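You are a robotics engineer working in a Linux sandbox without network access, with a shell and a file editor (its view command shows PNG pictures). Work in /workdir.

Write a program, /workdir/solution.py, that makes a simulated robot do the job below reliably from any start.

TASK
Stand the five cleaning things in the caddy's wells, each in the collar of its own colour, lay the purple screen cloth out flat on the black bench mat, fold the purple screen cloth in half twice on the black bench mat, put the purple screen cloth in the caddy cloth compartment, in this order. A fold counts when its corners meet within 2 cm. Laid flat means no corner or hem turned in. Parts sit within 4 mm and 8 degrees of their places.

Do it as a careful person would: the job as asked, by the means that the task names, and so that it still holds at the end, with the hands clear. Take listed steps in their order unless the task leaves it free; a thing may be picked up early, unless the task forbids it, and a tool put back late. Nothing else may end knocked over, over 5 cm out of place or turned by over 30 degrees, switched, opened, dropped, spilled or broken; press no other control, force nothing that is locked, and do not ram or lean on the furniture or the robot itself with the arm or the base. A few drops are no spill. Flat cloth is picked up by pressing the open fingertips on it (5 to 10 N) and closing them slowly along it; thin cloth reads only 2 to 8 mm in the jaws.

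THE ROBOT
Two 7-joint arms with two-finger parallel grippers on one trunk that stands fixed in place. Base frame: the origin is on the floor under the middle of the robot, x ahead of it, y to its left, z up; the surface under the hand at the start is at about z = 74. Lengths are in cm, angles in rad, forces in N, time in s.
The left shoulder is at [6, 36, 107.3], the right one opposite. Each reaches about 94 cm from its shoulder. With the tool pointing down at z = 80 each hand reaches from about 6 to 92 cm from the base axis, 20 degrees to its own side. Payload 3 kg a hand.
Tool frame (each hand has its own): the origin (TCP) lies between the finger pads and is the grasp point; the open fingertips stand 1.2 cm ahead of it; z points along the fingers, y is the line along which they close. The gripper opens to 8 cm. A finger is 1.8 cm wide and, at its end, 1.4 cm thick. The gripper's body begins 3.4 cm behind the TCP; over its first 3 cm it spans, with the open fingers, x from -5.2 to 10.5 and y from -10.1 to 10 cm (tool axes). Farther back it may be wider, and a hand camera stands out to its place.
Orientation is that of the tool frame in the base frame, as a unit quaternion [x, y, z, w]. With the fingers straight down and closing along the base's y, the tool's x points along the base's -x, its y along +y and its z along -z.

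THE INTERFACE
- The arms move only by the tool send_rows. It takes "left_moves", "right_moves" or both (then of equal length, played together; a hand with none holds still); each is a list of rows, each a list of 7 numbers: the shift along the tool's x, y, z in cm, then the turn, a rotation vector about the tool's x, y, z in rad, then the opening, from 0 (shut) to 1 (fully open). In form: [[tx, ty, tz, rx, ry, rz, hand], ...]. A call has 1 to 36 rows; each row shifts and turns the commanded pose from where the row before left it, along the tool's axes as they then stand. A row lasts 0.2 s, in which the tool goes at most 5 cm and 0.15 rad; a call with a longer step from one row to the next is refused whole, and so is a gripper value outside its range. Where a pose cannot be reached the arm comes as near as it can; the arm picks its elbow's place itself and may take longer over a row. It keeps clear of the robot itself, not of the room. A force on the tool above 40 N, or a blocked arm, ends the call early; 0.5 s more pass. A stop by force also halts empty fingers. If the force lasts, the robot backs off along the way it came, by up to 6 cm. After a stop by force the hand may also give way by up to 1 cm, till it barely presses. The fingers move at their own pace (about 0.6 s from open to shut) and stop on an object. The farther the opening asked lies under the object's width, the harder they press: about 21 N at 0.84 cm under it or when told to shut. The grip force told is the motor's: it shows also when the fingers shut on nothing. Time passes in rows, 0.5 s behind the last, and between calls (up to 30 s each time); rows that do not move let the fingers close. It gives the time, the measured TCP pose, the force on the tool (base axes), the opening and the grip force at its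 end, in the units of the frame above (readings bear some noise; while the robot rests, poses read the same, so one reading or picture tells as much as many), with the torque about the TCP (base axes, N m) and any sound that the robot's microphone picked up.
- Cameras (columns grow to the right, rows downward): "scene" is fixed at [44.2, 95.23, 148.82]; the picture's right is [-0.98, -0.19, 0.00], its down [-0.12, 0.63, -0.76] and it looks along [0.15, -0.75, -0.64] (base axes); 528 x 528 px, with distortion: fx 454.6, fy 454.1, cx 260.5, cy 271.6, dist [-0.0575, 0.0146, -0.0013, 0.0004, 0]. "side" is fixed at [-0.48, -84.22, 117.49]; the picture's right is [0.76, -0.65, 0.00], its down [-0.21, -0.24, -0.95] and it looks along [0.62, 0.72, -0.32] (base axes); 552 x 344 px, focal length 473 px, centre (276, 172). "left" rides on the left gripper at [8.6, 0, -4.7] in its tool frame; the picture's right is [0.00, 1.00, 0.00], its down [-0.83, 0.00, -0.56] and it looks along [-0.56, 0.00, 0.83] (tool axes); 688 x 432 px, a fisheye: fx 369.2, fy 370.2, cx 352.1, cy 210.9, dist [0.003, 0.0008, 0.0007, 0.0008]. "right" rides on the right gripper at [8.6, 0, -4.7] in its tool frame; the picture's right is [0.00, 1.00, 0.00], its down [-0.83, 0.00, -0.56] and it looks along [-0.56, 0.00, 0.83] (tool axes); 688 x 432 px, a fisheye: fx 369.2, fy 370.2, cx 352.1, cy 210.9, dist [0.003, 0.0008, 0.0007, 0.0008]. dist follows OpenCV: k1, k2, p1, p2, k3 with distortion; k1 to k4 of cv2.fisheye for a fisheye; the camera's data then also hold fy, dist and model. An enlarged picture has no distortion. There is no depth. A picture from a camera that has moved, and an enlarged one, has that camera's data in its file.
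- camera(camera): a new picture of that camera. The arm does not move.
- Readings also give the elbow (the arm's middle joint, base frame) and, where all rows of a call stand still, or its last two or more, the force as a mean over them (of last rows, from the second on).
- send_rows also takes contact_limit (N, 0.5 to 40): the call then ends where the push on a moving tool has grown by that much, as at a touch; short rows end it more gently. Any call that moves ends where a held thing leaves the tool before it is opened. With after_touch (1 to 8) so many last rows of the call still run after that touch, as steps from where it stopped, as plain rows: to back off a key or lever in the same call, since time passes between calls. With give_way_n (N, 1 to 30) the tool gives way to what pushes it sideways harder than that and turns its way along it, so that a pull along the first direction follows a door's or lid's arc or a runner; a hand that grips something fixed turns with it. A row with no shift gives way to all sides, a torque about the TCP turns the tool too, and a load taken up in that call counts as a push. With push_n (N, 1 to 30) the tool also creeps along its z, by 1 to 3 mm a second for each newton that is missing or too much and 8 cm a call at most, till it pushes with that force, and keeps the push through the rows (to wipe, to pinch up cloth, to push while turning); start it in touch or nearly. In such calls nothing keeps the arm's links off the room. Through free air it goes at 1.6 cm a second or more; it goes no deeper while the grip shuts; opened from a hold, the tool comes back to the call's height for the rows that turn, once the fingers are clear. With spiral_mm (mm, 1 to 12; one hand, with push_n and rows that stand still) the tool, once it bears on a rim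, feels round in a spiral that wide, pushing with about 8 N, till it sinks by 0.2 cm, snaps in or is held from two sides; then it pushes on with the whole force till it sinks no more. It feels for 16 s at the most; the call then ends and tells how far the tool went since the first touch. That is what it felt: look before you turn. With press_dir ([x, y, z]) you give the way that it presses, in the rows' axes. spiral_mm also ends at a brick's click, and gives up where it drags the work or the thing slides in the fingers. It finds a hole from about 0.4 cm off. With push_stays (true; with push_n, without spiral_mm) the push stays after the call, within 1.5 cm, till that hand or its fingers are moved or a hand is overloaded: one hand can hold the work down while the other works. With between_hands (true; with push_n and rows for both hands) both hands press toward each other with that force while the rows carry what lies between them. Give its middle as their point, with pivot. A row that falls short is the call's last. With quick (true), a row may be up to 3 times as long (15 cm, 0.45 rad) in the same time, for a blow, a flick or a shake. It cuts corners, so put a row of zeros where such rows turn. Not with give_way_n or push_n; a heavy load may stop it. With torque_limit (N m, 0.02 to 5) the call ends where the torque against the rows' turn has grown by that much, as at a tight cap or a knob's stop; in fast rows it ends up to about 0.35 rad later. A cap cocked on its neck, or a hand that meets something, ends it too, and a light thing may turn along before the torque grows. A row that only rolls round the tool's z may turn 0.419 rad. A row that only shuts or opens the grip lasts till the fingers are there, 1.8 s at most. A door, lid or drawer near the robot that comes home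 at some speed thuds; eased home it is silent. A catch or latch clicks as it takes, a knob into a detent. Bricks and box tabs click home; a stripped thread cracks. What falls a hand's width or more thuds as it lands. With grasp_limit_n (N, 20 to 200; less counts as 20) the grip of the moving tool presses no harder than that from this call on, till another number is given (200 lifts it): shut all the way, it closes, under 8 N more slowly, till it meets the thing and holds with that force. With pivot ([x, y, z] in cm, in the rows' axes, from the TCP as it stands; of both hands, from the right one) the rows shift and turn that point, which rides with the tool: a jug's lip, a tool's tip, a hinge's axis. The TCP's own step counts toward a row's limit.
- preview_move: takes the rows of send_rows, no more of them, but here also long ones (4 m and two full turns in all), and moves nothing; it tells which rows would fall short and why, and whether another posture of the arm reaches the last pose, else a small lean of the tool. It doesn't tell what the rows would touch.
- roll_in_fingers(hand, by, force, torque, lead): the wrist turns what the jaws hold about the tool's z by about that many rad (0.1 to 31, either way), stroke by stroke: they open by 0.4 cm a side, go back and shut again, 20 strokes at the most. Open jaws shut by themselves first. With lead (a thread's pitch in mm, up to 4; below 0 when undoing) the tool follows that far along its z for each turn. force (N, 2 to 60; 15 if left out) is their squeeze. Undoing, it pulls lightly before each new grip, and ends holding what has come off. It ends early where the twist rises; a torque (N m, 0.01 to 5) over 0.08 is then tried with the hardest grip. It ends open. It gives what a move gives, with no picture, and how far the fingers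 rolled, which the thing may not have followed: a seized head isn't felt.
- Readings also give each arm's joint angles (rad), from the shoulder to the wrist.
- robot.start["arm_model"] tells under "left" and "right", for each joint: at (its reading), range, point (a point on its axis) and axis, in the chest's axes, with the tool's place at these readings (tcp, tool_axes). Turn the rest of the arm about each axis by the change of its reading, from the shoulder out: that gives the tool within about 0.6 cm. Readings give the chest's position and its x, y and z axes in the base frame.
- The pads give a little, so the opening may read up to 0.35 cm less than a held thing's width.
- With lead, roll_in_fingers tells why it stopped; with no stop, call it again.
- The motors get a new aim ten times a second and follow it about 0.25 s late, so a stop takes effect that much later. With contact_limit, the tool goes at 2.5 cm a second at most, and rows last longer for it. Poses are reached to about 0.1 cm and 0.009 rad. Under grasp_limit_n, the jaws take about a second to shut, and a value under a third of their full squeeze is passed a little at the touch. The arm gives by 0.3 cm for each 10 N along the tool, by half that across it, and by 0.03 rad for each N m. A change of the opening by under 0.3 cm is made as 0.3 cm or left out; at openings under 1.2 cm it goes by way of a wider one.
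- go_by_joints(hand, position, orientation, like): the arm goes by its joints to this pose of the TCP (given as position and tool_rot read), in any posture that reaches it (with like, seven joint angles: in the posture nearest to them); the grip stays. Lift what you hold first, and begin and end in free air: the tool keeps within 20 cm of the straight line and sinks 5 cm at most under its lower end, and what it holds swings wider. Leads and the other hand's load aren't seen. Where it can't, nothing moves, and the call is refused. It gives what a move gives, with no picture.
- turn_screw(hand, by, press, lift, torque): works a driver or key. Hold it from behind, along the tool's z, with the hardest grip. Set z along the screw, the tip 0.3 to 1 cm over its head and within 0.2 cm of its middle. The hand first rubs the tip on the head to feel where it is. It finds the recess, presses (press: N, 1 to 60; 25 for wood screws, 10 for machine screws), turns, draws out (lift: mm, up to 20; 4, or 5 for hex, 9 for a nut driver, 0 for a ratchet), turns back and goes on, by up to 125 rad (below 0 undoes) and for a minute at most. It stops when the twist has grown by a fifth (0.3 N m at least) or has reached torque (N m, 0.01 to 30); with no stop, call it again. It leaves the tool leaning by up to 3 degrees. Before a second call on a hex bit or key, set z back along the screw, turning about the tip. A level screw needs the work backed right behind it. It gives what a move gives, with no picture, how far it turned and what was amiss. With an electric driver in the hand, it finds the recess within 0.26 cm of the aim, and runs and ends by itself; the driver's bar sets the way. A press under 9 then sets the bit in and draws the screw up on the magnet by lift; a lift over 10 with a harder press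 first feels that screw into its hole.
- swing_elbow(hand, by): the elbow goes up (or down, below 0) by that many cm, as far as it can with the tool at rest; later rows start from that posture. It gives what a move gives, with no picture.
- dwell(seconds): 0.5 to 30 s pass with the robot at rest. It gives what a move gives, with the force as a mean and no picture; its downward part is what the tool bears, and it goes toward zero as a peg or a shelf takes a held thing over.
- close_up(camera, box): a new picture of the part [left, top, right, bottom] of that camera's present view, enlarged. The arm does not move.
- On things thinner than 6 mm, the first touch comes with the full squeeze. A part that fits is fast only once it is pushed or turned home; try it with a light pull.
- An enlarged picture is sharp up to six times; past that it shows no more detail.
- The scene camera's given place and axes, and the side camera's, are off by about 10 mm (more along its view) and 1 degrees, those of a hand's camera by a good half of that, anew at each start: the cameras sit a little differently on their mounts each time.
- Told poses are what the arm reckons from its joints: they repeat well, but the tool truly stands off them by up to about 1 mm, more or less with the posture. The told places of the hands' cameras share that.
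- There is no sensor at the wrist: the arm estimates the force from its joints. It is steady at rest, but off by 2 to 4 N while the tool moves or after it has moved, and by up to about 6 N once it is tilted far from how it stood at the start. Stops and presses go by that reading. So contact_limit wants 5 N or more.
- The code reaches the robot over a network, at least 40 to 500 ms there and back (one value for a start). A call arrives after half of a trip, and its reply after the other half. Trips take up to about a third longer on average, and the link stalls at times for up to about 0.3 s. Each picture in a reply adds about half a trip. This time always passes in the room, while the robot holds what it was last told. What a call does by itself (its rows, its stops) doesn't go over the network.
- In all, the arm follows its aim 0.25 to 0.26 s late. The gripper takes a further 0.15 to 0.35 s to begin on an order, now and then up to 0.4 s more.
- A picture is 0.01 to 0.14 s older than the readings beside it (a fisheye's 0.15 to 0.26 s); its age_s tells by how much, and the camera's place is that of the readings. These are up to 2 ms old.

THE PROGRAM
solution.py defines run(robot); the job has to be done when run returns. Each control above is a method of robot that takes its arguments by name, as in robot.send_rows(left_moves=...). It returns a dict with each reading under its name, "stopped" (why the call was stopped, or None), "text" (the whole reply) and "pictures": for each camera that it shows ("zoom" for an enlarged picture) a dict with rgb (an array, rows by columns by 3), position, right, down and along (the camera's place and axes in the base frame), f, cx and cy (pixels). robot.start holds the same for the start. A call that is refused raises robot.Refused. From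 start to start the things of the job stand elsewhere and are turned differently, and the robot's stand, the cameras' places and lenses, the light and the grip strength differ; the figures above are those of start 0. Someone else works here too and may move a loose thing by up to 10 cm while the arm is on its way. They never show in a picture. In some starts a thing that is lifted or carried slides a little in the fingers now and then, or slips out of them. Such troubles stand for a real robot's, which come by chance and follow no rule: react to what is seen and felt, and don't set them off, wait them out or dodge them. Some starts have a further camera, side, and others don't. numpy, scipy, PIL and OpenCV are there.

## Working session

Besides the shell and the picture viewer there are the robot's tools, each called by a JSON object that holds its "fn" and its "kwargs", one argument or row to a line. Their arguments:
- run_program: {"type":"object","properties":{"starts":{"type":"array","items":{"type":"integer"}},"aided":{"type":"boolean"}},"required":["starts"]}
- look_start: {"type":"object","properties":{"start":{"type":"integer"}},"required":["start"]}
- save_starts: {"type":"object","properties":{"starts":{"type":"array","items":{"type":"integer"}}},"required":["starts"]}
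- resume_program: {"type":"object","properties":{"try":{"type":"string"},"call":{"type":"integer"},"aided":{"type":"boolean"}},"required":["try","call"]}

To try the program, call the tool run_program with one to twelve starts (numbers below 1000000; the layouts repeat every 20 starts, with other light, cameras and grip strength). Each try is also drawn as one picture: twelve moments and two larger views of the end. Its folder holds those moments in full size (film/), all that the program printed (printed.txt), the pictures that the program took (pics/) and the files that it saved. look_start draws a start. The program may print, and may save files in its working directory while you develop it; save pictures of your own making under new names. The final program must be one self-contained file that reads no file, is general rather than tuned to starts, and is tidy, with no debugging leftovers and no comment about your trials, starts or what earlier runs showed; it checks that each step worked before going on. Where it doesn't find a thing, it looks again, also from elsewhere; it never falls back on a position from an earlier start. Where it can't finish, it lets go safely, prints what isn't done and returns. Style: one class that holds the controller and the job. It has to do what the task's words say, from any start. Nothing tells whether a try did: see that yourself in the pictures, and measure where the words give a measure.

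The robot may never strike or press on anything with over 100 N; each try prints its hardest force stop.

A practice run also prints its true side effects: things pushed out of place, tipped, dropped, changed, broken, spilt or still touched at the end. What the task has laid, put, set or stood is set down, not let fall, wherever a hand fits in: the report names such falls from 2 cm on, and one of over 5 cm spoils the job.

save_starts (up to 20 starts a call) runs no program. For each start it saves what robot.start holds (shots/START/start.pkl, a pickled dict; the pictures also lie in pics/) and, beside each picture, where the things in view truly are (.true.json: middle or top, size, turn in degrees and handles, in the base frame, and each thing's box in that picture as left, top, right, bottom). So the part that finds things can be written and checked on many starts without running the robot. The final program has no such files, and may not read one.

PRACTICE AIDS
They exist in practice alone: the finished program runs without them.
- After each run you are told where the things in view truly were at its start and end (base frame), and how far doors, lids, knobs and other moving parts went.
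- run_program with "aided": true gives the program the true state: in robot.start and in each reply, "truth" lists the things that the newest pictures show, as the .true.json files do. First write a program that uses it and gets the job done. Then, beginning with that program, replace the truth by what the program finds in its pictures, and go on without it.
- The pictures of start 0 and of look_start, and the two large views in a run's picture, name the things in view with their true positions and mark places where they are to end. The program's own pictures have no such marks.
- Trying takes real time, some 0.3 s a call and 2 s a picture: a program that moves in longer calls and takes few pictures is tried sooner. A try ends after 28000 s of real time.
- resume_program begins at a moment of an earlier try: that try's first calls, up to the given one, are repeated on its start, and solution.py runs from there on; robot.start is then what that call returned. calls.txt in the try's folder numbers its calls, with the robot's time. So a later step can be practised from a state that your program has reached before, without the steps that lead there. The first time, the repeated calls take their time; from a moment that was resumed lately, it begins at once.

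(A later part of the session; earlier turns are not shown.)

```bash
cd /workdir; cat src/80_fold.py src/90_run.py; cat harness.py exp1.py exp2.py dev.py
```

```text
    # ------------------------------------------------------------------ folding and stowing the cloth

    def pair(self, middle, line, apart, lean=0.0, splay=(0.0, 0.0)):
        """Poses of two hands that hold a fold whose line runs from the right hand to the left one. Both lean
        their fingers by lean to the left of that line, and by splay toward each other."""
        return {h: (middle + SIDE[h] * apart / 2 * self.at_height(self.heading(line), 0.0),
                    (line - 90 - SIDE[h] * 90, pitch, -SIDE[h] * lean)) for h, pitch in zip(HANDS, splay)}

    def tow_pair(self, pairs):
        self.tow(1.5, **{h: [pair[h] for pair in pairs] for h in HANDS})

    def withdraw(self):
        """Let go of a fold and draw the fingers out along it before they are lifted, so that they take nothing along."""
        line = self.unit(self.position("left") - self.position("right"))
        self.move(rest=3, **{h: [(None, None, 3.0 / 8)] for h in HANDS})
        self.move(step=1.0, **{h: [(self.position(h) + SIDE[h] * 3.5 * line + UP,)] for h in HANDS})
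        self.lift_off(*HANDS)

    def fold_once(self, box):
        """Lift the flat cloth by the line across its middle and draw it, doubled, over the bench's edge onto the mat."""
        line = self.bearing(box.leftward)
        poses = {h: (self.side(box, SIDE[h] * box.leftward) - SIDE[h] * 2.0 * box.leftward, (line - 90 - SIDE[h] * 90, 0, 0))
                 for h in HANDS}
        self.hover(poses, 4.5)
        self.check(self.pinch(poses, 4.5), "the cloth's sides could not be pinched")
        apart, middle = self.apart(), (self.position("left") + self.position("right")) / 2
        self.tow_pair([self.pair(self.at_height(middle, 93.0), line, apart)])
        self.draw_over_edge(apart)

    def draw_over_edge(self, apart, splay=(0.0, 0.0)):
        """Draw a hanging fold over the bench's edge onto the mat, so that its own weight keeps both halves smooth."""
        way = ((-3, 93.0, 10), (-3, 83.0, 12), (5, 77.5, 12), (9, 76.3, 22), (22, 76.0, 22))
        self.tow_pair([self.pair(self.spot(depth, 0, height), self.mat[2] + 90, apart, lean, splay) for depth, height, lean in way])
        self.withdraw()
        self.cloth_place = self.spot(15)[:2]

    def bare_lower_hem(self, box):
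        """Ruck up the upper layer behind the open hem: a pinch holds only the layer that it stands on."""
        poses = {"right": (self.side(box, -box.inward) + 4.1 * box.inward, (self.bearing(box.leftward), 0, 0))}
        self.use("right")
        self.hover(poses, 4.5)
        self.touch(poses, 4.5, 5)
        self.gather(poses, 4.5, 4.5 - self.RUCK, 5, box.inward)
        self.lift_off("right")

    RUCK = 2.4
    TILT = 0.0

    def fold_again(self, box):
        """Lift the folded strip by the line across its middle and lay it down with its roll toward the caddy."""
        self.bare_lower_hem(box)
        line = self.bearing(box.inward)
        poses = {"left": (self.side(box, box.inward) - 1.3 * box.inward, (line - 180, 10, 0)),
                 "right": (self.side(box, -box.inward) + 0.9 * box.inward, (line, 18, 0))}
        self.hover(poses, 4.5)
        self.check(self.pinch(poses, 4.5), "the folded cloth could not be pinched")
        apart, middle = self.apart(), (self.position("left") + self.position("right")) / 2
        self.tow_pair([self.pair(self.at_height(middle, 93.0), turned, apart, 0, (10, 15)) for turned in np.linspace(line + 10, 90, 9)])
        self.hung(apart)
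        self.draw_over_edge(apart, (10, 15))
        self.part()

    def hung(self, apart):
        pass

    def in_compartment(self, across, height):
        return self.at_height(self.placed(self.caddy, COMPARTMENT, across), height)

    def stow(self):
        """Grip the packet by its roll and trail it round, over the caddy's wall, into the compartment."""
        self.locate_caddy()
        shape = self.overlook("left", self.cloth_place, 30.0)
        self.check(shape and self.layers(self.rectangle(shape)) == 4, "the packet no longer lay as it was left")
        box = self.rectangle(shape)
        poses = {"left": (self.side(box, box.inward) + 0.1 * box.inward, (self.bearing(box.inward) - 90, 0, 0))}
        self.hover(poses, 5.0)
        self.check(self.pinch(poses, 5.0, 5, -box.inward), "the packet could not be gripped")
        start, yaw = self.position("left"), self.caddy[2]
        bend = [(self.at_height(start + [ahead, aside, 0], height), (yaw + turned - 90,))
                for ahead, aside, height, turned in ((1.5, 0, 79.0, 0), (4, 2, 80.0, 22), (5, 6, 80.5, 48), (4.5, 11, 81.0, 72))]
        self.tow(1.2, left=[*bend, (self.in_compartment(-14, 81.3), (yaw + 3,)), (self.in_compartment(-8, 82.0), (yaw,)),
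                            (self.in_compartment(2, 79.0),), (self.in_compartment(6.4, 76.8), (yaw, 0, -15))])
        self.release("left", gap=2.4)
        self.cloth_place = self.in_compartment(0, BENCH)[:2]

    def is_stowed(self, box):
        local = self.placed([0, 0, -self.caddy[2]], *(box.shape.points - self.in_compartment(0, BENCH)[:2]).T)
        return self.layers(box) == 4 and np.abs(local).max() < 10.2

    def on_the_mat(self, box):
        local = self.placed([0, 0, -self.mat[2]], *(box.shape.points - self.mat[:2]).T)
        return np.all(np.abs(local) < MAT / 2 + 0.3)

    def spread(self, shape, again):
        """Lay the cloth out; where it already lies nearly open, again allows to take it by a hem that shows."""
        ends = self.hem_ends(shape) if again and shape.area > 650 else None
        if ends:
            self.take_hem(ends)
        else:
            self.hold_across(shape)
            self.hold_along()
        self.lay()
        self.draw_back()

    def do_cloth(self):
        """Look at the cloth and do the step that follows from how it lies, until it is stowed."""
        reached, laid, smoothed = 0, 0, 0
        for _ in range(30):
            try:
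                box = self.rectangle(self.find_cloth(46.0 if reached == 0 else 34.0))
                layers = self.layers(box) if self.on_the_mat(box) else 0
                if reached == 4 and self.is_stowed(box):
                    return
                if self.layers(box, 2.0) == 1 and box.gaps.max() > (0.75, 1.1, np.inf)[smoothed]:
                    smoothed += 1
                    self.smooth(box)
                elif layers == 1:
                    reached = 1
                    self.fold_once(box)
                elif layers == 2 and reached >= 1:
                    reached = 2
                    self.fold_again(box)
                elif layers == 4 and reached >= 2:
                    reached = 4
                    self.stow()
                else:
                    reached, laid, smoothed = 0, laid + 1, 0
                    self.spread(box.shape, laid % 3 != 0)
            except Unfinished as trouble:
                print(f"once more: {trouble}")
                self.let_down()
        raise Unfinished("the cloth could not be folded and stowed")

    # ------------------------------------------------------------------ the job

    def work(self):
        self.survey()
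        self.stock_caddy()
        self.cloth_place = self.heap[:, :2].mean(0) if len(self.heap) else None
        self.do_cloth()
        self.locate_caddy()
        for hand in HANDS:
            self.park(hand)


def run(robot):
    Job(robot).work()

# ---- dev harness
import pickle, time, sys
class Dev(Job):
    def __init__(s, robot):
        s.logf = open('log.txt', 'w'); s.k = 0; s.calls = 0
        robot.start.setdefault('arm_model', pickle.load(open('/workdir/shots/0/start.pkl', 'rb'))['arm_model'])
        super().__init__(robot)
    def restore(s, path):
        d = pickle.load(open('/workdir/runs/' + path + '.pkl', 'rb'))
        s.mount, s.mat, s.balance, s.caddy = d['mount'], d['mat'], d['balance'], d['caddy']
        for h in HANDS:
            if s.width(h) < 0.6: s.opening[h] = 0.0
    def log(s, *a):
        a = [np.round(x, 2).tolist() if isinstance(x, np.ndarray) and x.dtype != object else round(float(x), 2) if isinstance(x, (float, np.floating)) else x for x in a]
        print(f"[{s.calls} t{s.state['time']:.0f}]", *a, file=s.logf, flush=True)
    def call(s, name, **kw):
        s.calls += 1
        if s.state['time'] > getattr(s, 'cap', 1250): raise KeyError('time cap')
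        r = super().call(name, **kw)
        if r.get('stopped') and 'as much as was asked' not in r['stopped']: s.log('STOP', r['stopped'][:130])
        odd = [l[:160] for l in r['text'].split('\n') if 'short' in l]
        if odd and name != 'preview_move': s.log('NOTE', odd)
        return r
    def look(s, camera, name=None):
        return s.keep(super().look(camera), camera, name)
    def zoom(s, camera, box, name):
        return s.keep(s.view(camera, s.call('close_up', camera=camera, box=box)['pictures']['zoom']), camera, name)
    def snap(s, name, centre=None, half=26, camera='scene'):
        if not hasattr(s, 'fixed'): s.fixed = {}
        if camera not in s.fixed: s.fixed[camera] = Job.look(s, camera)
        v = s.fixed[camera]; c = s.spot(21, 0, 78.0) if centre is None else np.array(centre, float)
        u = s.project(v, c); r = half * v.focal[0] / np.linalg.norm(c - v.origin)
        H, W = v.rgb.shape[:2]
        s.zoom(camera, [int(max(0, u[0] - r)), int(max(0, u[1] - r * .63)), int(min(W, u[0] + r)), int(min(H, u[1] + r * .63))], name)
    def keep(s, v, camera, name):
        d = dict(vars(v)); d['state'] = {k: x for k, x in s.state.items() if k not in ('pictures', 'text', 'arm_model')}
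        d['mount'] = {h: m.copy() for h, m in s.mount.items()}; d['mat'] = s.mat; d['balance'] = s.balance; d['caddy'] = s.caddy
        rgb = d.pop('rgb'); d['png'] = cv2.imencode('.png', rgb)[1]
        d['call'] = s.calls
        pickle.dump(d, open((name or f'v{s.calls:03d}_{camera}') + '.pkl', 'wb'))
        return v
    def truth(s, key):
        for t in s.state.get('truth', []):
            if key in t['name']: return t
    def cl(s, tag=''):
        t = s.truth('purple')
        if t: s.log('   cloth', tag, t['own_corners'], t.get('lies_open'), t.get('top_z')); return np.array(t['own_corners'])
    def st(s, tag=''):
        s.log(tag, *[x for h in HANDS for x in (h[0], s.position(h), s.width(h), s.force(h))])
    def pose_truth(s, name):
        t = s.truth(name)
        return t and (t['centre'], t['tilt'])
    def pick(s, hand, name, stance):
        f = s.seen[name].foot
        r = super().pick(hand, name, stance)
        s.log('PICK', hand, name[:3], stance, f[:2], '->', r and 'ok', 'w', s.width(hand), '' if r else s.pose_truth(name))
        return r
    def check_grip(s, hand, held, view):
        f0 = held.foot.copy(); r = super().check_grip(hand, held, view)
        ax = s.orientation(hand); foot = s.position(hand) + ax @ held.foot; axis = ax @ held.axis
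        t = s.truth(held.name); c = foot + axis * THINGS[held.name].shape[-1][0] / 2
        if not r or np.linalg.norm(held.foot - f0) > 0.4 or (t and np.linalg.norm(c - t['centre']) > 0.25):
            s.log('  grip', r, 'moved', held.foot - f0, 'axis', axis, 'centre', c, 'w', s.width(hand), s.pose_truth(held.name))
        return r
    def fit_caddy(s, view, *a):
        c = s.caddy; r = super().fit_caddy(view, *a)
        if not r or (not a and np.linalg.norm(s.well(THINGS['green polish jar']) - s.well(THINGS['green polish jar'], c)) > 0.2): s.log('  caddy', r, s.caddy)
        return r
    def lower(s, hand, held, level, step):
        r = super().lower(hand, held, level, step)
        if r > level + 0.75: s.log('  lower', level, 'reached', r, s.force(hand))
        return r
    def carry(s, hand, held, route, stance):
        r = super().carry(hand, held, route, stance)
        if not r: s.log('  CARRY LOST', held.name, s.position(hand), s.width(hand))
        return r
    def insert(s, held):
        r = super().insert(held); s.log('INSERT', held.name[:3], r); return r
    def seated(s, view, thing):
        r = super().seated(view, thing)
        if not r: s.log('NOT SEATED', thing.hue)
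        return r
    def search(s, name, near):
        if name not in s.seen: s.log('SEARCH', name[:3])
        return super().search(name, near)
    def shape_log(s, tag, sh):
        s.log(tag, 'area', round(sh.area), [(np.round(c.tip, 1).tolist(), round(c.angle), round(float(c.flaw), 1)) for c in sh.corners if c.flaw < 3.5]); s.cl()
def tb():
    import traceback
    return ' | '.join(l.strip() for l in traceback.format_exc().split('\n')[-8:] if '~' not in l and '^' not in l)[-420:]
def traced(name, after=None):
    def f(s, *a, **k):
        r = getattr(Job, name)(s, *a, **k)
        if after: after(s, r, *a)
        return r
    setattr(Dev, name, f)

def corner_error(s, tip):
    t = s.truth('purple')
    return t and round(float(np.linalg.norm(np.array(t['own_corners'])[:, :2] - tip, axis=1).min()), 1)
def brief(s):
    t = s.truth('purple')
    if not t: return ''
    c = np.array(t['own_corners']); d = np.linalg.norm(c[:, None] - c, axis=2)
    return f"open {t.get('lies_open')} top {t.get('top_z')} d {np.round(np.sort(d[np.triu_indices(4, 1)]), 1).tolist()} z {c[:, 2].max()}"
traced('pinch', lambda s, r, poses, *a: r or s.log('pinch FAILED', list(poses), [s.width(h) for h in poses]))
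traced('trailing', lambda s, r, sh, d: s.log('  trailing', np.round(r.tip, 1).tolist(), round(r.angle), round(float(r.flaw), 1), 'dist', round(float(np.linalg.norm(r.tip - s.position('right')[:2])), 1), 'err', corner_error(s, r.tip)))
traced('stretch', lambda s, r, *a: s.log('  stretch', r, s.width('left'), s.width('right')))
def lowest(s):
    t = s.truth('purple')
    return t and np.round(np.sort(s.position('right')[2] - np.array(t['own_corners'])[:, 2])).astype(int).tolist()
def _shake(s, *hands):
    a = lowest(s); Job.shake(s, *hands); s.log('  shake', len(hands), a, lowest(s))
Dev.shake = _shake
def layered(s, tag, origin=None):
    # corners [outer-bottom, inner-bottom, inner-top, outer-top] as (along line, ahead, z), relative to the inner-bottom one
    t = s.truth('purple')
    if t and getattr(s, 'order', None) is not None:
        c = np.array(t['own_corners'])[s.order]
        s.log('  LAY4', tag, ' '.join('(%.1f %.1f %.1f)' % tuple(p) for p in c[[0, 2, 3]] - c[1]), 'max %.1f' % cdist(c, c).max())
def _fold_again(s, box):
    t = s.truth('purple'); s.order = None
    if t:
        c = np.array(t['own_corners']); k = np.argsort(c[:, 1]); r, l = k[:2], k[2:]
        s.order = [*r[np.argsort(-c[r, 2])], *l[np.argsort(c[l, 2])]]; layered(s, 'strip')
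    Job.fold_again(s, box); s.log('FOLD_AGAIN done')
def _withdraw(s):
    if s.apart() < 20: layered(s, 'held'); s.log('   widths', s.width('left'), s.width('right'))
    Job.withdraw(s)
Dev.withdraw = _withdraw
def _box(s, r, sh):
    if sh is getattr(s, 'lastshape', None): return
    s.lastshape = sh
    s.log('BOX', s.layers(r), 'at', np.round(r.middle, 1), 'size', np.round(r.size, 1), 'fill', r.filled, 'gaps', np.round(r.gaps.ravel(), 1), '|', brief(s))
    if r.size.max() < 19: layered(s, 'box')
traced('rectangle', _box)
for _n in ('toss', 'hold_across', 'hold_along', 'smooth', 'take_hem', 'lay', 'draw_back', 'fold_once', 'fold_again', 'tauten', 'stow', 'stock_caddy'):
    traced(_n, lambda s, r, *a, _n=_n: s.log(_n.upper(), 'done'))
Dev.fold_again = _fold_again
def _check(s, condition, trouble):
    if not condition: s.log('TROUBLE', trouble)
    Job.check(condition, trouble)
Dev.check = _check
def print(*a, **k):
    import builtins
    if 'file' in k: builtins.print(*a, **k)
def runno():
    import os
    return int(os.path.basename(os.getcwd())[:3])
def startno():
    import os
    return int(os.getcwd().split('start')[-1].split('_')[0])
def run(robot):
    j = Dev(robot); n = startno()
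    j.RUCK = (2.0, 2.4, 2.8)[n % 3]; j.LEAN = (15, 0)[n // 3 % 2]; j.log('RUCK', j.RUCK, 'LEAN', j.LEAN)
    try:
        j.work(); j.log('DONE')
    except Exception as e:
        j.log(tb())
    j.log('END')
def hung(s, apart):
    layered(s, 'hung')
    if s.TILT:
        s.move(step=1.5, left=[(s.position('left') + [0, -apart * (1 - np.cos(s.TILT)), apart * np.sin(s.TILT)],)], right=[(None,)])
        Job.shake(s, *HANDS)
        s.move(step=1.5, rest=2, left=[(s.position('left') - [0, -apart * (1 - np.cos(s.TILT)), apart * np.sin(s.TILT)],)], right=[(None,)])
        layered(s, 'tilted')
Dev.hung = hung
def fold_once(s, box):
    for ends in box.tips[:2], box.tips[2:]:
        if np.linalg.norm(ends[0] - ends[1]) < CLOTH + 0.0:
            s.log('  hem', np.linalg.norm(ends[0] - ends[1])); s.tauten(ends); box = s.rectangle(s.find_cloth())
    Job.fold_once(s, box); s.log('FOLD_ONCE done')
Dev.fold_once = fold_once
def run(robot):
    j = Dev(robot); n = startno(); j.cap = 720
    j.TILT = (0, 0.5)[n % 2]; j.log('TILT', j.TILT)
    try:
        j.survey(); j.locate_caddy(); j.cloth_place = j.on_mat(-3, -41)
        while True:
            j.do_cloth(); j.log('DONE')
    except Exception as e:
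        j.log(tb())
    j.log('END')
import sys, glob, pickle, json, time, numpy as np
def source(): return ''.join(open(f).read() for f in sorted(glob.glob('/workdir/src/*.py')))
def load():
    src=source(); open('/workdir/_job.py','w').write(src)
    import importlib, _job
    importlib.reload(_job); return _job
class Fake:
    def __init__(s,i): s.start=pickle.load(open(f'/workdir/shots/{i}/start.pkl','rb'))
def truth0(i):
    d={}
    for f in glob.glob(f'/workdir/shots/{i}/pics/*.true.json'):
        for o in json.load(open(f))['things']: d[o['name']]=o
    return d
def build(exp):
    open('/workdir/solution.py','w').write(source().split('\ndef run(robot)')[0]+open('/workdir/harness.py').read()+'\n'+open(exp).read())
from types import SimpleNamespace
import cv2, os
from PIL import Image
def loadview(path):
    d=pickle.load(open(path,'rb'))
    if d.get('png') is not None: d['rgb']=cv2.imdecode(d['png'],cv2.IMREAD_COLOR)
    d.setdefault('gap',8.0)
    return SimpleNamespace(**d)
def runs(n=None):
    al=sorted(glob.glob('/workdir/runs/*'))
    n=n or int(os.path.basename(al[-1])[:3])
    return sorted([d for d in al if int(os.path.basename(d)[:3])==n],key=lambda d:int(d.split('start')[-1].split('_')[0]))
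def showv(paths,cols=3,scale=0.7,out='/workdir/v/a.png'):
    from tools import sheet
    paths=[p for p in paths if os.path.exists(p)]
    sheet([loadview(p).rgb for p in paths],cols,out,scale,[p.split('start')[-1].replace('.pkl','') for p in paths])

def setup(J,d,first='c0'):
    """Job with calibration and white balance from a run's saved views"""
    i=int(d.split('start')[-1].split('_')[0]); j=J.Job(Fake(i%20)); fs=sorted(glob.glob(d+'/*.pkl'),key=os.path.getmtime)
    w=loadview(fs[-1]); j.mount=w.mount; j.mat=w.mat
    if hasattr(w,'balance'): j.balance=w.balance; j.caddy=w.caddy; return j
    for h in J.HANDS:
        view=[v for v in map(loadview,fs[:2]) if v.camera==h][0]
        grid = j.at_height(j.on_mat(*np.meshgrid(np.linspace(-20, 20, 30), np.linspace(-26, 26, 30))), 74)
        pixels = j.project(view, grid); c,r = pixels[j.clear_of_fingers(view, pixels)].astype(int).T
        n = np.median(view.rgb[r,c], axis=0); j.balance[h]=n.mean()/n
    return j
def overlay(j,v,thing,foot,axis,half=50,k=4):
    u=j.project(v,j.outline(v,thing,foot,axis)); c=u.mean(0); half=max(half,0.65*np.ptp(u,axis=0).max()); k=360/(2*half)
    M=np.array([[k,0,(half-c[0])*k],[0,k,(half-c[1])*k]])
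    im=cv2.warpAffine(v.rgb,M,(360,360),flags=cv2.INTER_CUBIC)
    p,n,f=j.trace(v,j.tint(v,thing),thing,foot,axis,0.3)
    for a,b,ok in zip(u,p,f):
        cv2.circle(im,tuple(((M@np.r_[a,1])*16).astype(int)),20,(255,255,255),-1,cv2.LINE_AA,4)
        if ok: cv2.circle(im,tuple(((M@np.r_[b,1])*16).astype(int)),20,(255,0,255),-1,cv2.LINE_AA,4)
    return im
if __name__=='__main__': build(sys.argv[1])
```

```bash
cd /workdir; cat src/30_camera.py src/40_things.py
```

```text
    # ------------------------------------------------------------------ cameras

    def view(self, camera, picture):
        axes = Rotation.from_matrix(np.array([picture["right"], picture["down"], picture["along"]]).T).as_matrix()
        return SimpleNamespace(
            camera=camera, rgb=np.asarray(picture["rgb"]), origin=np.array(picture["position"], float), axes=axes,
            focal=np.array([picture["f"], picture.get("fy", picture["f"])], float),
            centre=np.array([picture["cx"], picture["cy"]], float),
            gap=self.state.get(camera + "_grip_width"), model=picture.get("model"), dist=np.array(picture.get("dist", [0.0] * 5), float))

    def look(self, camera):
        return self.view(camera, self.call("camera", camera=camera)["pictures"][camera])

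    def camera_pose(self, view, mount=None):
        """Place and axes of a view's camera, with the error of its mount taken out."""
        mount = self.mount.get(view.camera, np.zeros(6)) if mount is None else mount
        return view.origin + view.axes @ mount[:3], view.axes @ Rotation.from_rotvec(mount[3:]).as_matrix()

    def project(self, view, points, mount=None):
        origin, axes = self.camera_pose(view, mount)
        local = (np.asarray(points, float) - origin) @ axes
        off_axis = np.maximum(np.hypot(local[..., 0], local[..., 1]), 1e-9)
        if view.model == "fisheye":
            angle = np.arctan2(off_axis, local[..., 2])
            radius = angle * np.polyval([*view.dist[3::-1], 1.0], angle ** 2)
        else:
            radius = np.minimum(off_axis / np.maximum(local[..., 2], 1e-3), 3.0)
            radius = radius * np.polyval([view.dist[1], view.dist[0], 1.0], radius ** 2)
        return local[..., :2] * (radius / off_axis)[..., None] * view.focal + view.centre

    def rays(self, view, pixels):
        flat = (np.asarray(pixels, float) - view.centre) / view.focal
        radius = np.maximum(np.linalg.norm(flat, axis=-1), 1e-9)
        terms = view.dist[3::-1] if view.model == "fisheye" else view.dist[1::-1]
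        true = radius
        for _ in range(5):
            true = radius / np.polyval([*terms, 1.0], true ** 2)
        angle = true if view.model == "fisheye" else np.arctan(true)
        local = np.concatenate([flat * (np.sin(angle) / radius)[..., None], np.cos(angle)[..., None]], -1)
        return local @ self.camera_pose(view)[1].T

    def on_level(self, view, pixels, height=BENCH):
        """Where the pixels' rays meet a level plane."""
        origin, rays = self.camera_pose(view)[0], self.rays(view, pixels)
        return origin + rays * ((height - origin[2]) / np.minimum(rays[..., 2:], -1e-3))

    @staticmethod
    def in_picture(view, pixels, margin=2):
        size = np.array(view.rgb.shape[1::-1])
        return np.all((pixels >= margin) & (pixels <= size - 1 - margin), axis=-1)

    @staticmethod
    def sample(image, pixels):
        pixels = np.asarray(pixels, float)
        return ndimage.map_coordinates(image, [pixels[..., 1], pixels[..., 0]], order=1, mode="nearest")

    def clear_of_fingers(self, view, pixels):
        """Pixels that lie in the picture and outside the part of it that the fingers may fill."""
        across, down = np.moveaxis((pixels - view.centre) / view.focal, -1, 0)
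        beyond = np.abs(across) - np.arctan(view.gap / 20) + 0.1
        fingers = (down > 0.34 - 0.0175 * view.gap) & (beyond > 0) & (beyond < 0.55)
        return self.in_picture(view, pixels) & ~fingers

    def from_above(self, view, image, low, high, cell, height=BENCH):
        """The image as a map of a level plane (rows along x, columns along y) and the part of it seen."""
        x, y = np.meshgrid(np.arange(low[0], high[0], cell), np.arange(low[1], high[1], cell), indexing="ij")
        pixels = self.project(view, np.stack([x, y, np.full_like(x, height)], -1)).astype(np.float32)
        return cv2.remap(image, pixels, None, cv2.INTER_LINEAR), self.clear_of_fingers(view, pixels)

    @staticmethod
    def grey(view):
        return view.rgb.astype(np.float32).mean(axis=2)

    # ------------------------------------------------------------------ the mat and the cameras' mounts

    def find_mat(self, views):
        """Middle and turn of the dark rectangle with a light border; also how well it matches."""
        low, high, cell = np.array([15.0, -70.0]), np.array([115.0, 70.0]), 0.5
        total = count = 0.0
        for view in views:
            level, seen = self.from_above(view, np.log(self.grey(view) + 10), low, high, cell)
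            total, count = total + level * seen, count + seen
        seen = (count > 0).astype(np.float32)
        level = (total / np.maximum(count, 1)).astype(np.float32)
        best = (-np.inf, None)
        span = np.arange(-76, 77) * cell
        for turn in range(-12, 13, 3):
            along = self.heading(turn)
            local = [np.add.outer(span * along[0], span * along[1]), np.add.outer(-span * along[1], span * along[0])]
            score = 0.0
            for axis, sign in EDGES:
                beyond = sign * local[axis] - MAT[axis] / 2
                beside = np.abs(local[1 - axis]) < MAT[1 - axis] / 2
                means, shares = [], []
                for middle in (1.2, -1.2):
                    band = ((np.abs(beyond - middle) < 1.1) & beside).astype(np.float32)
                    share, light = (cv2.filter2D(m, -1, band / band.sum(), borderType=cv2.BORDER_CONSTANT)
                                    for m in (seen, level))
                    means.append(light / np.maximum(share, 1e-3))
                    shares.append(np.clip(3 * share, 0, 1))
                score = score + np.minimum(*shares) * (np.tanh(1.5 * (means[0] - means[1])) - 0.25)
            cell_index = np.unravel_index(score.argmax(), score.shape)
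            if score[cell_index] > best[0]:
                best = (score[cell_index], np.array([*(low + np.array(cell_index) * cell), turn]))
        return best[1], best[0]

    def mat_edges(self, view, reach):
        """Pixels on the mat's outline, found within reach (cm) of where it is expected, and their edges."""
        grey = cv2.GaussianBlur(self.grey(view), (0, 0), 0.8)
        found, edges = [], []
        for edge, (axis, sign) in enumerate(EDGES):
            local = np.zeros((2, 50, 41))
            local[axis] = sign * (MAT[axis] / 2 + np.linspace(-reach, reach, 41))
            local[1 - axis] = np.linspace(-1, 1, 50)[:, None] * (MAT[1 - axis] / 2 - 2)
            pixels = self.project(view, np.dstack([self.on_mat(*local), np.full((50, 41), BENCH)]))
            for line, profile in zip(pixels, self.sample(grey, pixels)):
                dark, light = profile[:5].mean(), profile[-5:].mean()
                rising = np.flatnonzero(np.diff((profile > (dark + light) / 2).astype(int)))
                if len(rising) == 1 and light > 1.5 * dark and self.clear_of_fingers(view, line).all():
                    k = rising[0]
                    share = ((dark + light) / 2 - profile[k]) / (profile[k + 1] - profile[k])
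                    found.append(line[k] + share * (line[k + 1] - line[k]))
                    edges.append(edge)
        return np.reshape(found, (-1, 2)), np.array(edges, int)

    def fit_mounts(self, views):
        """Fit the mat's place and both cameras' mounts to the mat's outline in all views."""
        prior = np.array([0.5, 0.5, 0.5, 0.012, 0.012, 0.012] * 2)

        def misfit(values):
            self.mat = values[:3]
            self.mount = {"left": values[4:10], "right": values[10:16]}
            along = self.heading(self.mat[2])
            normals = np.array([-along, along, [along[1], -along[0]], [-along[1], along[0]]])
            parts = [values[4:] / prior * 0.3]
            for view, (pixels, edges) in zip(views, outlines):
                points = self.on_level(view, pixels)
                beyond = np.sum((points[:, :2] - self.mat[:2]) * normals[edges], 1) - MAT[edges // 2] / 2 - values[3]
                parts.append(beyond * 300 / np.linalg.norm(points - view.origin, axis=1))
            return np.concatenate(parts)

        values = np.concatenate([self.mat, [0.0], self.mount["left"], self.mount["right"]])
        for reach in (2.5, 1.2, 0.8):
            outlines = [self.mat_edges(view, reach) for view in views]
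            values = least_squares(misfit, values, loss="soft_l1", x_scale=np.r_[1, 1, 1, 1, prior]).x
        errors = misfit(values)[12:]
        return float(np.median(np.abs(errors))) if len(errors) > 100 else np.inf

    def survey(self):
        """Find the mat, then calibrate both hand cameras on its outline from several poses."""
        for x, y, z, pitch in ((52, 20, 108, -15), (46, 22, 118, -8), (58, 26, 116, -15)):
            self.move(rest=1, **{h: [([x, SIDE[h] * y, z], (0, pitch), 1.0)] for h in HANDS})
            views = [self.look(h) for h in HANDS]
            self.mat, match = self.find_mat(views)
            if match > 1.0 and self.fit_mounts(views) < 0.6:
                break
        else:
            raise Unfinished("the bench mat was not found")
        for x, y, z, yaw, pitch in ((-14, 22, 95, 45, -20), (-12, 20, 93, -50, -25), (-14, 23, 92, 0, -45),
                                    (-8, 22, 97, -10, 10)):
            self.move(rest=1, **{h: [([*self.on_mat(x, SIDE[h] * y), z], (SIDE[h] * yaw, pitch))]
                                 for h in HANDS})
            views += [self.look(h) for h in HANDS]
        if self.fit_mounts(views) > 0.6:
            raise Unfinished("the hand cameras could not be calibrated")
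        grid = self.at_height(self.on_mat(*np.meshgrid(np.linspace(-20, 20, 30), np.linspace(-26, 26, 30))), BENCH)
        for view in views[:2]:
            pixels = self.project(view, grid)
            columns, rows = pixels[self.clear_of_fingers(view, pixels)].astype(int).T
            neutral = np.median(view.rgb[rows, columns], axis=0)
            self.balance[view.camera] = neutral.mean() / neutral
        return views

    # ------------------------------------------------------------------ seeing the five things

    def balanced(self, view):
        return (view.rgb * (self.balance.get(view.camera, np.ones(3)) / 255)).astype(np.float32)

    def coloured(self, view, colour):
        """Mask of the pixels that have this colour."""
        hue, strength, light = cv2.split(cv2.cvtColor(cv2.GaussianBlur(self.balanced(view), (0, 0), 0.9),
                                                      cv2.COLOR_RGB2HSV))
        mask = (np.abs(self.wrap(hue - colour.hue)) < colour.spread) & (strength > colour.pale)
        return (mask & (strength * light > 0.035)).astype(np.uint8)

    def tint(self, view, colour):
        """How much of this colour each pixel holds; zero for any grey."""
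        weights = np.cos(np.radians(colour.hue - np.array([0, 120, 240])))
        return cv2.GaussianBlur(self.balanced(view) @ weights.astype(np.float32), (0, 0), 0.8)

    def outline(self, view, thing, foot, axis, beyond=0.0):
        """Points on the outline of a thing's coloured part as the camera sees it, moved outward by beyond."""
        levels, radii = np.array(thing.shape).T
        eye = self.camera_pose(view)[0] - foot
        eye_level = eye @ axis
        near = self.unit(eye - eye_level * axis)
        distance = max(eye @ near, 1e-3)
        side = np.linspace(0.4, thing.painted - 0.4 - thing.label[1] + thing.label[0], 14)
        side = side + (side > thing.label[0]) * (thing.label[1] - thing.label[0])
        slope = (np.interp(side + 0.05, levels, radii) - np.interp(side - 0.05, levels, radii)) / 0.1
        graze = np.arccos(np.clip((np.interp(side, levels, radii) + slope * (eye_level - side)) / distance, -0.9, 0.9))
        arc = np.linspace(-0.9, 0.9, 15) * graze[0]
        height = np.concatenate([side, side, np.full(15, thing.heel), np.full(9, thing.painted)])
        angle = np.concatenate([graze, -graze, arc if eye_level > 0 else np.pi + arc, np.linspace(-0.9, 0.9, 9)])
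        outward = np.outer(np.cos(angle), near) + np.outer(np.sin(angle), np.cross(axis, near))
        points = foot + np.outer(height, axis) + np.interp(height, levels, radii)[:, None] * outward
        tangent = np.vstack([np.tile(axis, (28, 1)), np.cross(axis, outward[28:])])
        normal = self.unit(np.cross(tangent, points - foot - eye))
        away = np.vstack([outward[:28], 0.3 * outward[28:43] - axis, np.tile(axis, (9, 1))])
        return points + beyond * normal * np.sign(np.sum(normal * away, 1))[:, None]

    def trace(self, view, tint, thing, foot, axis, reach):
        """Where the colour ends near each outline point: pixels, normals (per cm) and whether found."""
        middle = self.project(view, self.outline(view, thing, foot, axis))
        normal = (self.project(view, self.outline(view, thing, foot, axis, 0.1)) - middle) / 0.1
        scale = np.maximum(np.linalg.norm(normal, axis=1), 1.0)
        reach = np.maximum(reach, 3.0 / scale)
        offsets = np.outer(reach, np.linspace(-1, 1, 25))
        lines = middle[:, None] + offsets[..., None] * normal[:, None]
        profile = self.sample(tint, lines)
        inner, outer = profile[:, :4].mean(1), profile[:, -4:].mean(1)
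        share = np.clip((profile - outer[:, None]) / np.maximum(inner - outer, 1e-3)[:, None], 0, 1)
        edge = ((share[:, 1:] + share[:, :-1]).mean(1) - 1) * reach
        found = (inner - outer > 0.04) & (outer < 0.45 * inner) & self.in_picture(view, lines).all(1)
        return middle + edge[:, None] * normal, normal / scale[:, None] ** 2, found

    def fit_pose(self, views, thing, pose_of, values, stiffness, reaches=(0.5, 0.3, 0.2)):
        """Fit the values of pose_of(values) -> (foot, axis) to the colour's edges; also the share that agrees."""
        tints = [self.tint(view, thing) for view in views]
        start = values = np.array(values, float)

        def misfit(trial):
            parts = [np.sum((self.project(view, self.outline(view, thing, *pose_of(trial))) - pixels) * normal, 1)[found]
                     for view, (pixels, normal, found) in zip(views, traces)]
            return np.concatenate([(trial - start) * stiffness, *parts])

        for reach in reaches:
            traces = [self.trace(view, tint, thing, *pose_of(values), reach) for view, tint in zip(views, tints)]
            values = least_squares(misfit, values, loss="cauchy", f_scale=reach / 5, max_nfev=25).x
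        return values, np.sum(np.abs(misfit(values)[len(start):]) < 0.1) / (52 * len(views))

    def resting(self, thing, values):
        """Foot and axis of a thing that stands at (x, y) or lies with its foot at (x, y) toward a heading."""
        floor = WELL_FLOOR if self.in_caddy(values[:2]) else BENCH
        if len(values) == 2:
            return self.at_height(values, floor), UP
        rise = (max(radius for _, radius in thing.shape) - thing.shape[0][1]) / 5.5
        return self.at_height(values[:2], floor + thing.shape[0][1]), self.unit([*self.heading(values[2]), rise])

    def in_caddy(self, points, margin=0.0):
        local = self.placed([0, 0, -self.caddy[2]], *(np.asarray(points)[..., :2] - self.caddy[:2]).T)
        return np.all(np.abs(local) < CADDY / 2 + margin, axis=-1)

    def on_bench(self, point):
        """Whether a point lies on the part of the bench that is worked on, and not behind the leaflet."""
        x, y = self.placed([0, 0, -self.mat[2]], *(point[:2] - self.mat[:2]))
        ahead, beside = self.placed([0, 0, -self.caddy[2]], *(point[:2] - self.caddy[:2]))
        return abs(x) < 33 and -57 < y < 68 and not (ahead > WELL_ROW + 5 and abs(beside) < 24)

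    def find_thing(self, view, name, near=None):
        """The best match of a thing in a view, standing or lying, or None; near is where it may still stand."""
        thing = THINGS[name]
        mask = self.coloured(view, thing)
        collar = self.well(thing) + (thing.collar + 0.6) * self.heading(np.arange(0, 360, 20)).T
        cv2.fillPoly(mask, [self.project(view, self.at_height(collar, COLLAR_TOP)).round().astype(np.int32)], 0)
        soft = cv2.GaussianBlur(mask.astype(np.float32), (0, 0), 1.0)
        shifts = self.at_height(np.stack(np.meshgrid(*[np.arange(-2.4, 2.5, 0.3)] * 2), -1).reshape(-1, 1, 2), 0.0)

        def shifted(guess):
            foot, axis = self.resting(thing, guess)
            inner, outer = (self.sample(soft, self.project(view, shifts + self.outline(view, thing, foot, axis, beyond))).mean(1)
                            for beyond in (-0.3, 0.3))
            return np.max(inner - outer), np.r_[guess[:2] + shifts[np.argmax(inner - outer), 0, :2], guess[2:]]

        guesses = [] if near is None else [shifted(near[:2])]
        _, _, stats, middles = cv2.connectedComponentsWithStats(cv2.dilate(mask, np.ones((5, 5), np.uint8)))
        for k in 1 + np.argsort(-stats[1:, cv2.CC_STAT_AREA])[:6]:
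            upright, lying = (self.on_level(view, middles[k], BENCH + h) for h in (thing.painted / 2, 1.5))
            size = stats[k, cv2.CC_STAT_AREA] * (np.linalg.norm(upright - view.origin) / view.focal[0]) ** 2
            if self.on_bench(upright) and 1.5 < size < 110:
                turned = [shifted(np.r_[lying[:2] - self.heading(a) * thing.painted / 2, a]) for a in range(0, 360, 12)]
                guesses += [shifted(upright[:2]), *sorted(turned, key=lambda guess: -guess[0])[:2]]
        best = None
        for contrast, guess in guesses:
            if contrast > 0.28:
                values, agree = self.fit_pose([view], thing, lambda v: self.resting(thing, v), guess,
                                              np.array([0.02, 0.02, 0.002])[:len(guess)])
                score = (agree + contrast) / 2 + (0.1 if len(guess) == 2 else 0.0)
                if score > (best.score if best else 0.48):
                    foot, axis = self.resting(thing, values)
                    best = SimpleNamespace(foot=foot, axis=axis, standing=len(guess) == 2, score=score)
        return best

    # ------------------------------------------------------------------ seeing the caddy

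    def well(self, thing, caddy=None):
        return self.placed(self.caddy if caddy is None else caddy, WELL_ROW, thing.well)

    def find_caddy(self, view):
        """Place the caddy by its five coloured collars; returns whether they were seen."""
        cell, low, high = 0.15, self.on_mat(-12, 18), self.on_mat(26, 68)
        maps = []
        for thing in THINGS.values():
            mask, seen = self.from_above(view, self.coloured(view, thing).astype(np.float32), low, high, cell, COLLAR_TOP)
            span = np.hypot(*np.meshgrid(*[np.arange(-20, 21) * cell] * 2)) - thing.collar
            ring, outside = np.abs(span) < 0.14, np.abs(span - 0.45) < 0.14
            maps.append(cv2.filter2D(mask * seen, -1, (ring / ring.sum() - outside / outside.sum()).astype(np.float32)))
        best = (0.0, None)
        for turn in np.arange(-30.0, 30.1, 1.5):
            offsets = [self.placed([0, 0, turn], 0.0, thing.well) / cell for thing in THINGS.values()]
            score = sum(ndimage.shift(m, -np.round(offset), order=0) for m, offset in zip(maps, offsets))
            index = np.unravel_index(score.argmax(), score.shape)
            if score[index] > best[0]:
                best = (score[index], np.array([*(low + np.array(index) * cell - WELL_ROW * self.heading(turn)), turn]))
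        if best[0] < 0.9:
            return False
        self.caddy = best[1]
        return self.fit_caddy(view, 1e-3) or len(self.stocked) > 2

    def fit_caddy(self, view, stiffness=0.3):
        """Refine the caddy's place on what shows of its collars; returns whether enough of them did."""
        caddy, things = self.caddy, list(THINGS.values())
        tints = [self.tint(view, thing) * cv2.dilate(self.coloured(view, thing), np.ones((7, 7), np.uint8))
                 for thing in things]
        spokes, offsets = self.heading(np.arange(0, 360, 10)).T, np.linspace(-0.42, 0.42, 15)

        def misfit(trial):
            return np.concatenate([np.linalg.norm(points - self.well(thing, trial), axis=1) - thing.collar
                                   for thing, points in zip(things, ridges)] + [[1e-3, 1e-3, stiffness] * (trial - self.caddy)])

        for _ in range(3):
            ridges = []
            for thing, tint in zip(things, tints):
                lines = self.well(thing, caddy) + spokes[:, None] * (thing.collar + offsets)[:, None]
                pixels = self.project(view, self.at_height(lines, COLLAR_TOP))
                profile = self.sample(tint, pixels)
                peak = profile.max(1)
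                good = (peak > 0.08) & (profile[:, [0, -1]].max(1) < 0.4 * peak) & self.in_picture(view, pixels).all(1)
                weight = np.maximum(profile - 0.5 * peak[:, None], 0)[good]
                ridges.append(np.einsum("ij,ijk->ik", weight / weight.sum(1, keepdims=True), lines[good]))
            caddy = least_squares(misfit, caddy, loss="cauchy", f_scale=0.06).x
        if np.sum(np.abs(misfit(caddy)[:-3]) < 0.1) < 12:
            return False
        self.caddy = caddy
        return True


    def seated(self, view, thing):
        """Whether the mouth of a thing's well is filled by its colour or by its light label."""
        span = np.linspace(-0.45, 0.45, 7) * thing.collar
        mouth, deck = (self.project(view, self.at_height(self.placed(self.caddy, *np.meshgrid(x, thing.well + span)), COLLAR_TOP))
                       for x in (WELL_ROW + span, [WELL_ROW - 2.5]))
        light = [np.mean(self.sample(self.grey(view), pixels)) for pixels in (mouth, deck)]
        return np.mean(self.sample(self.coloured(view, thing), mouth)) + light[0] / light[1] > 0.6 * thing.collar
```

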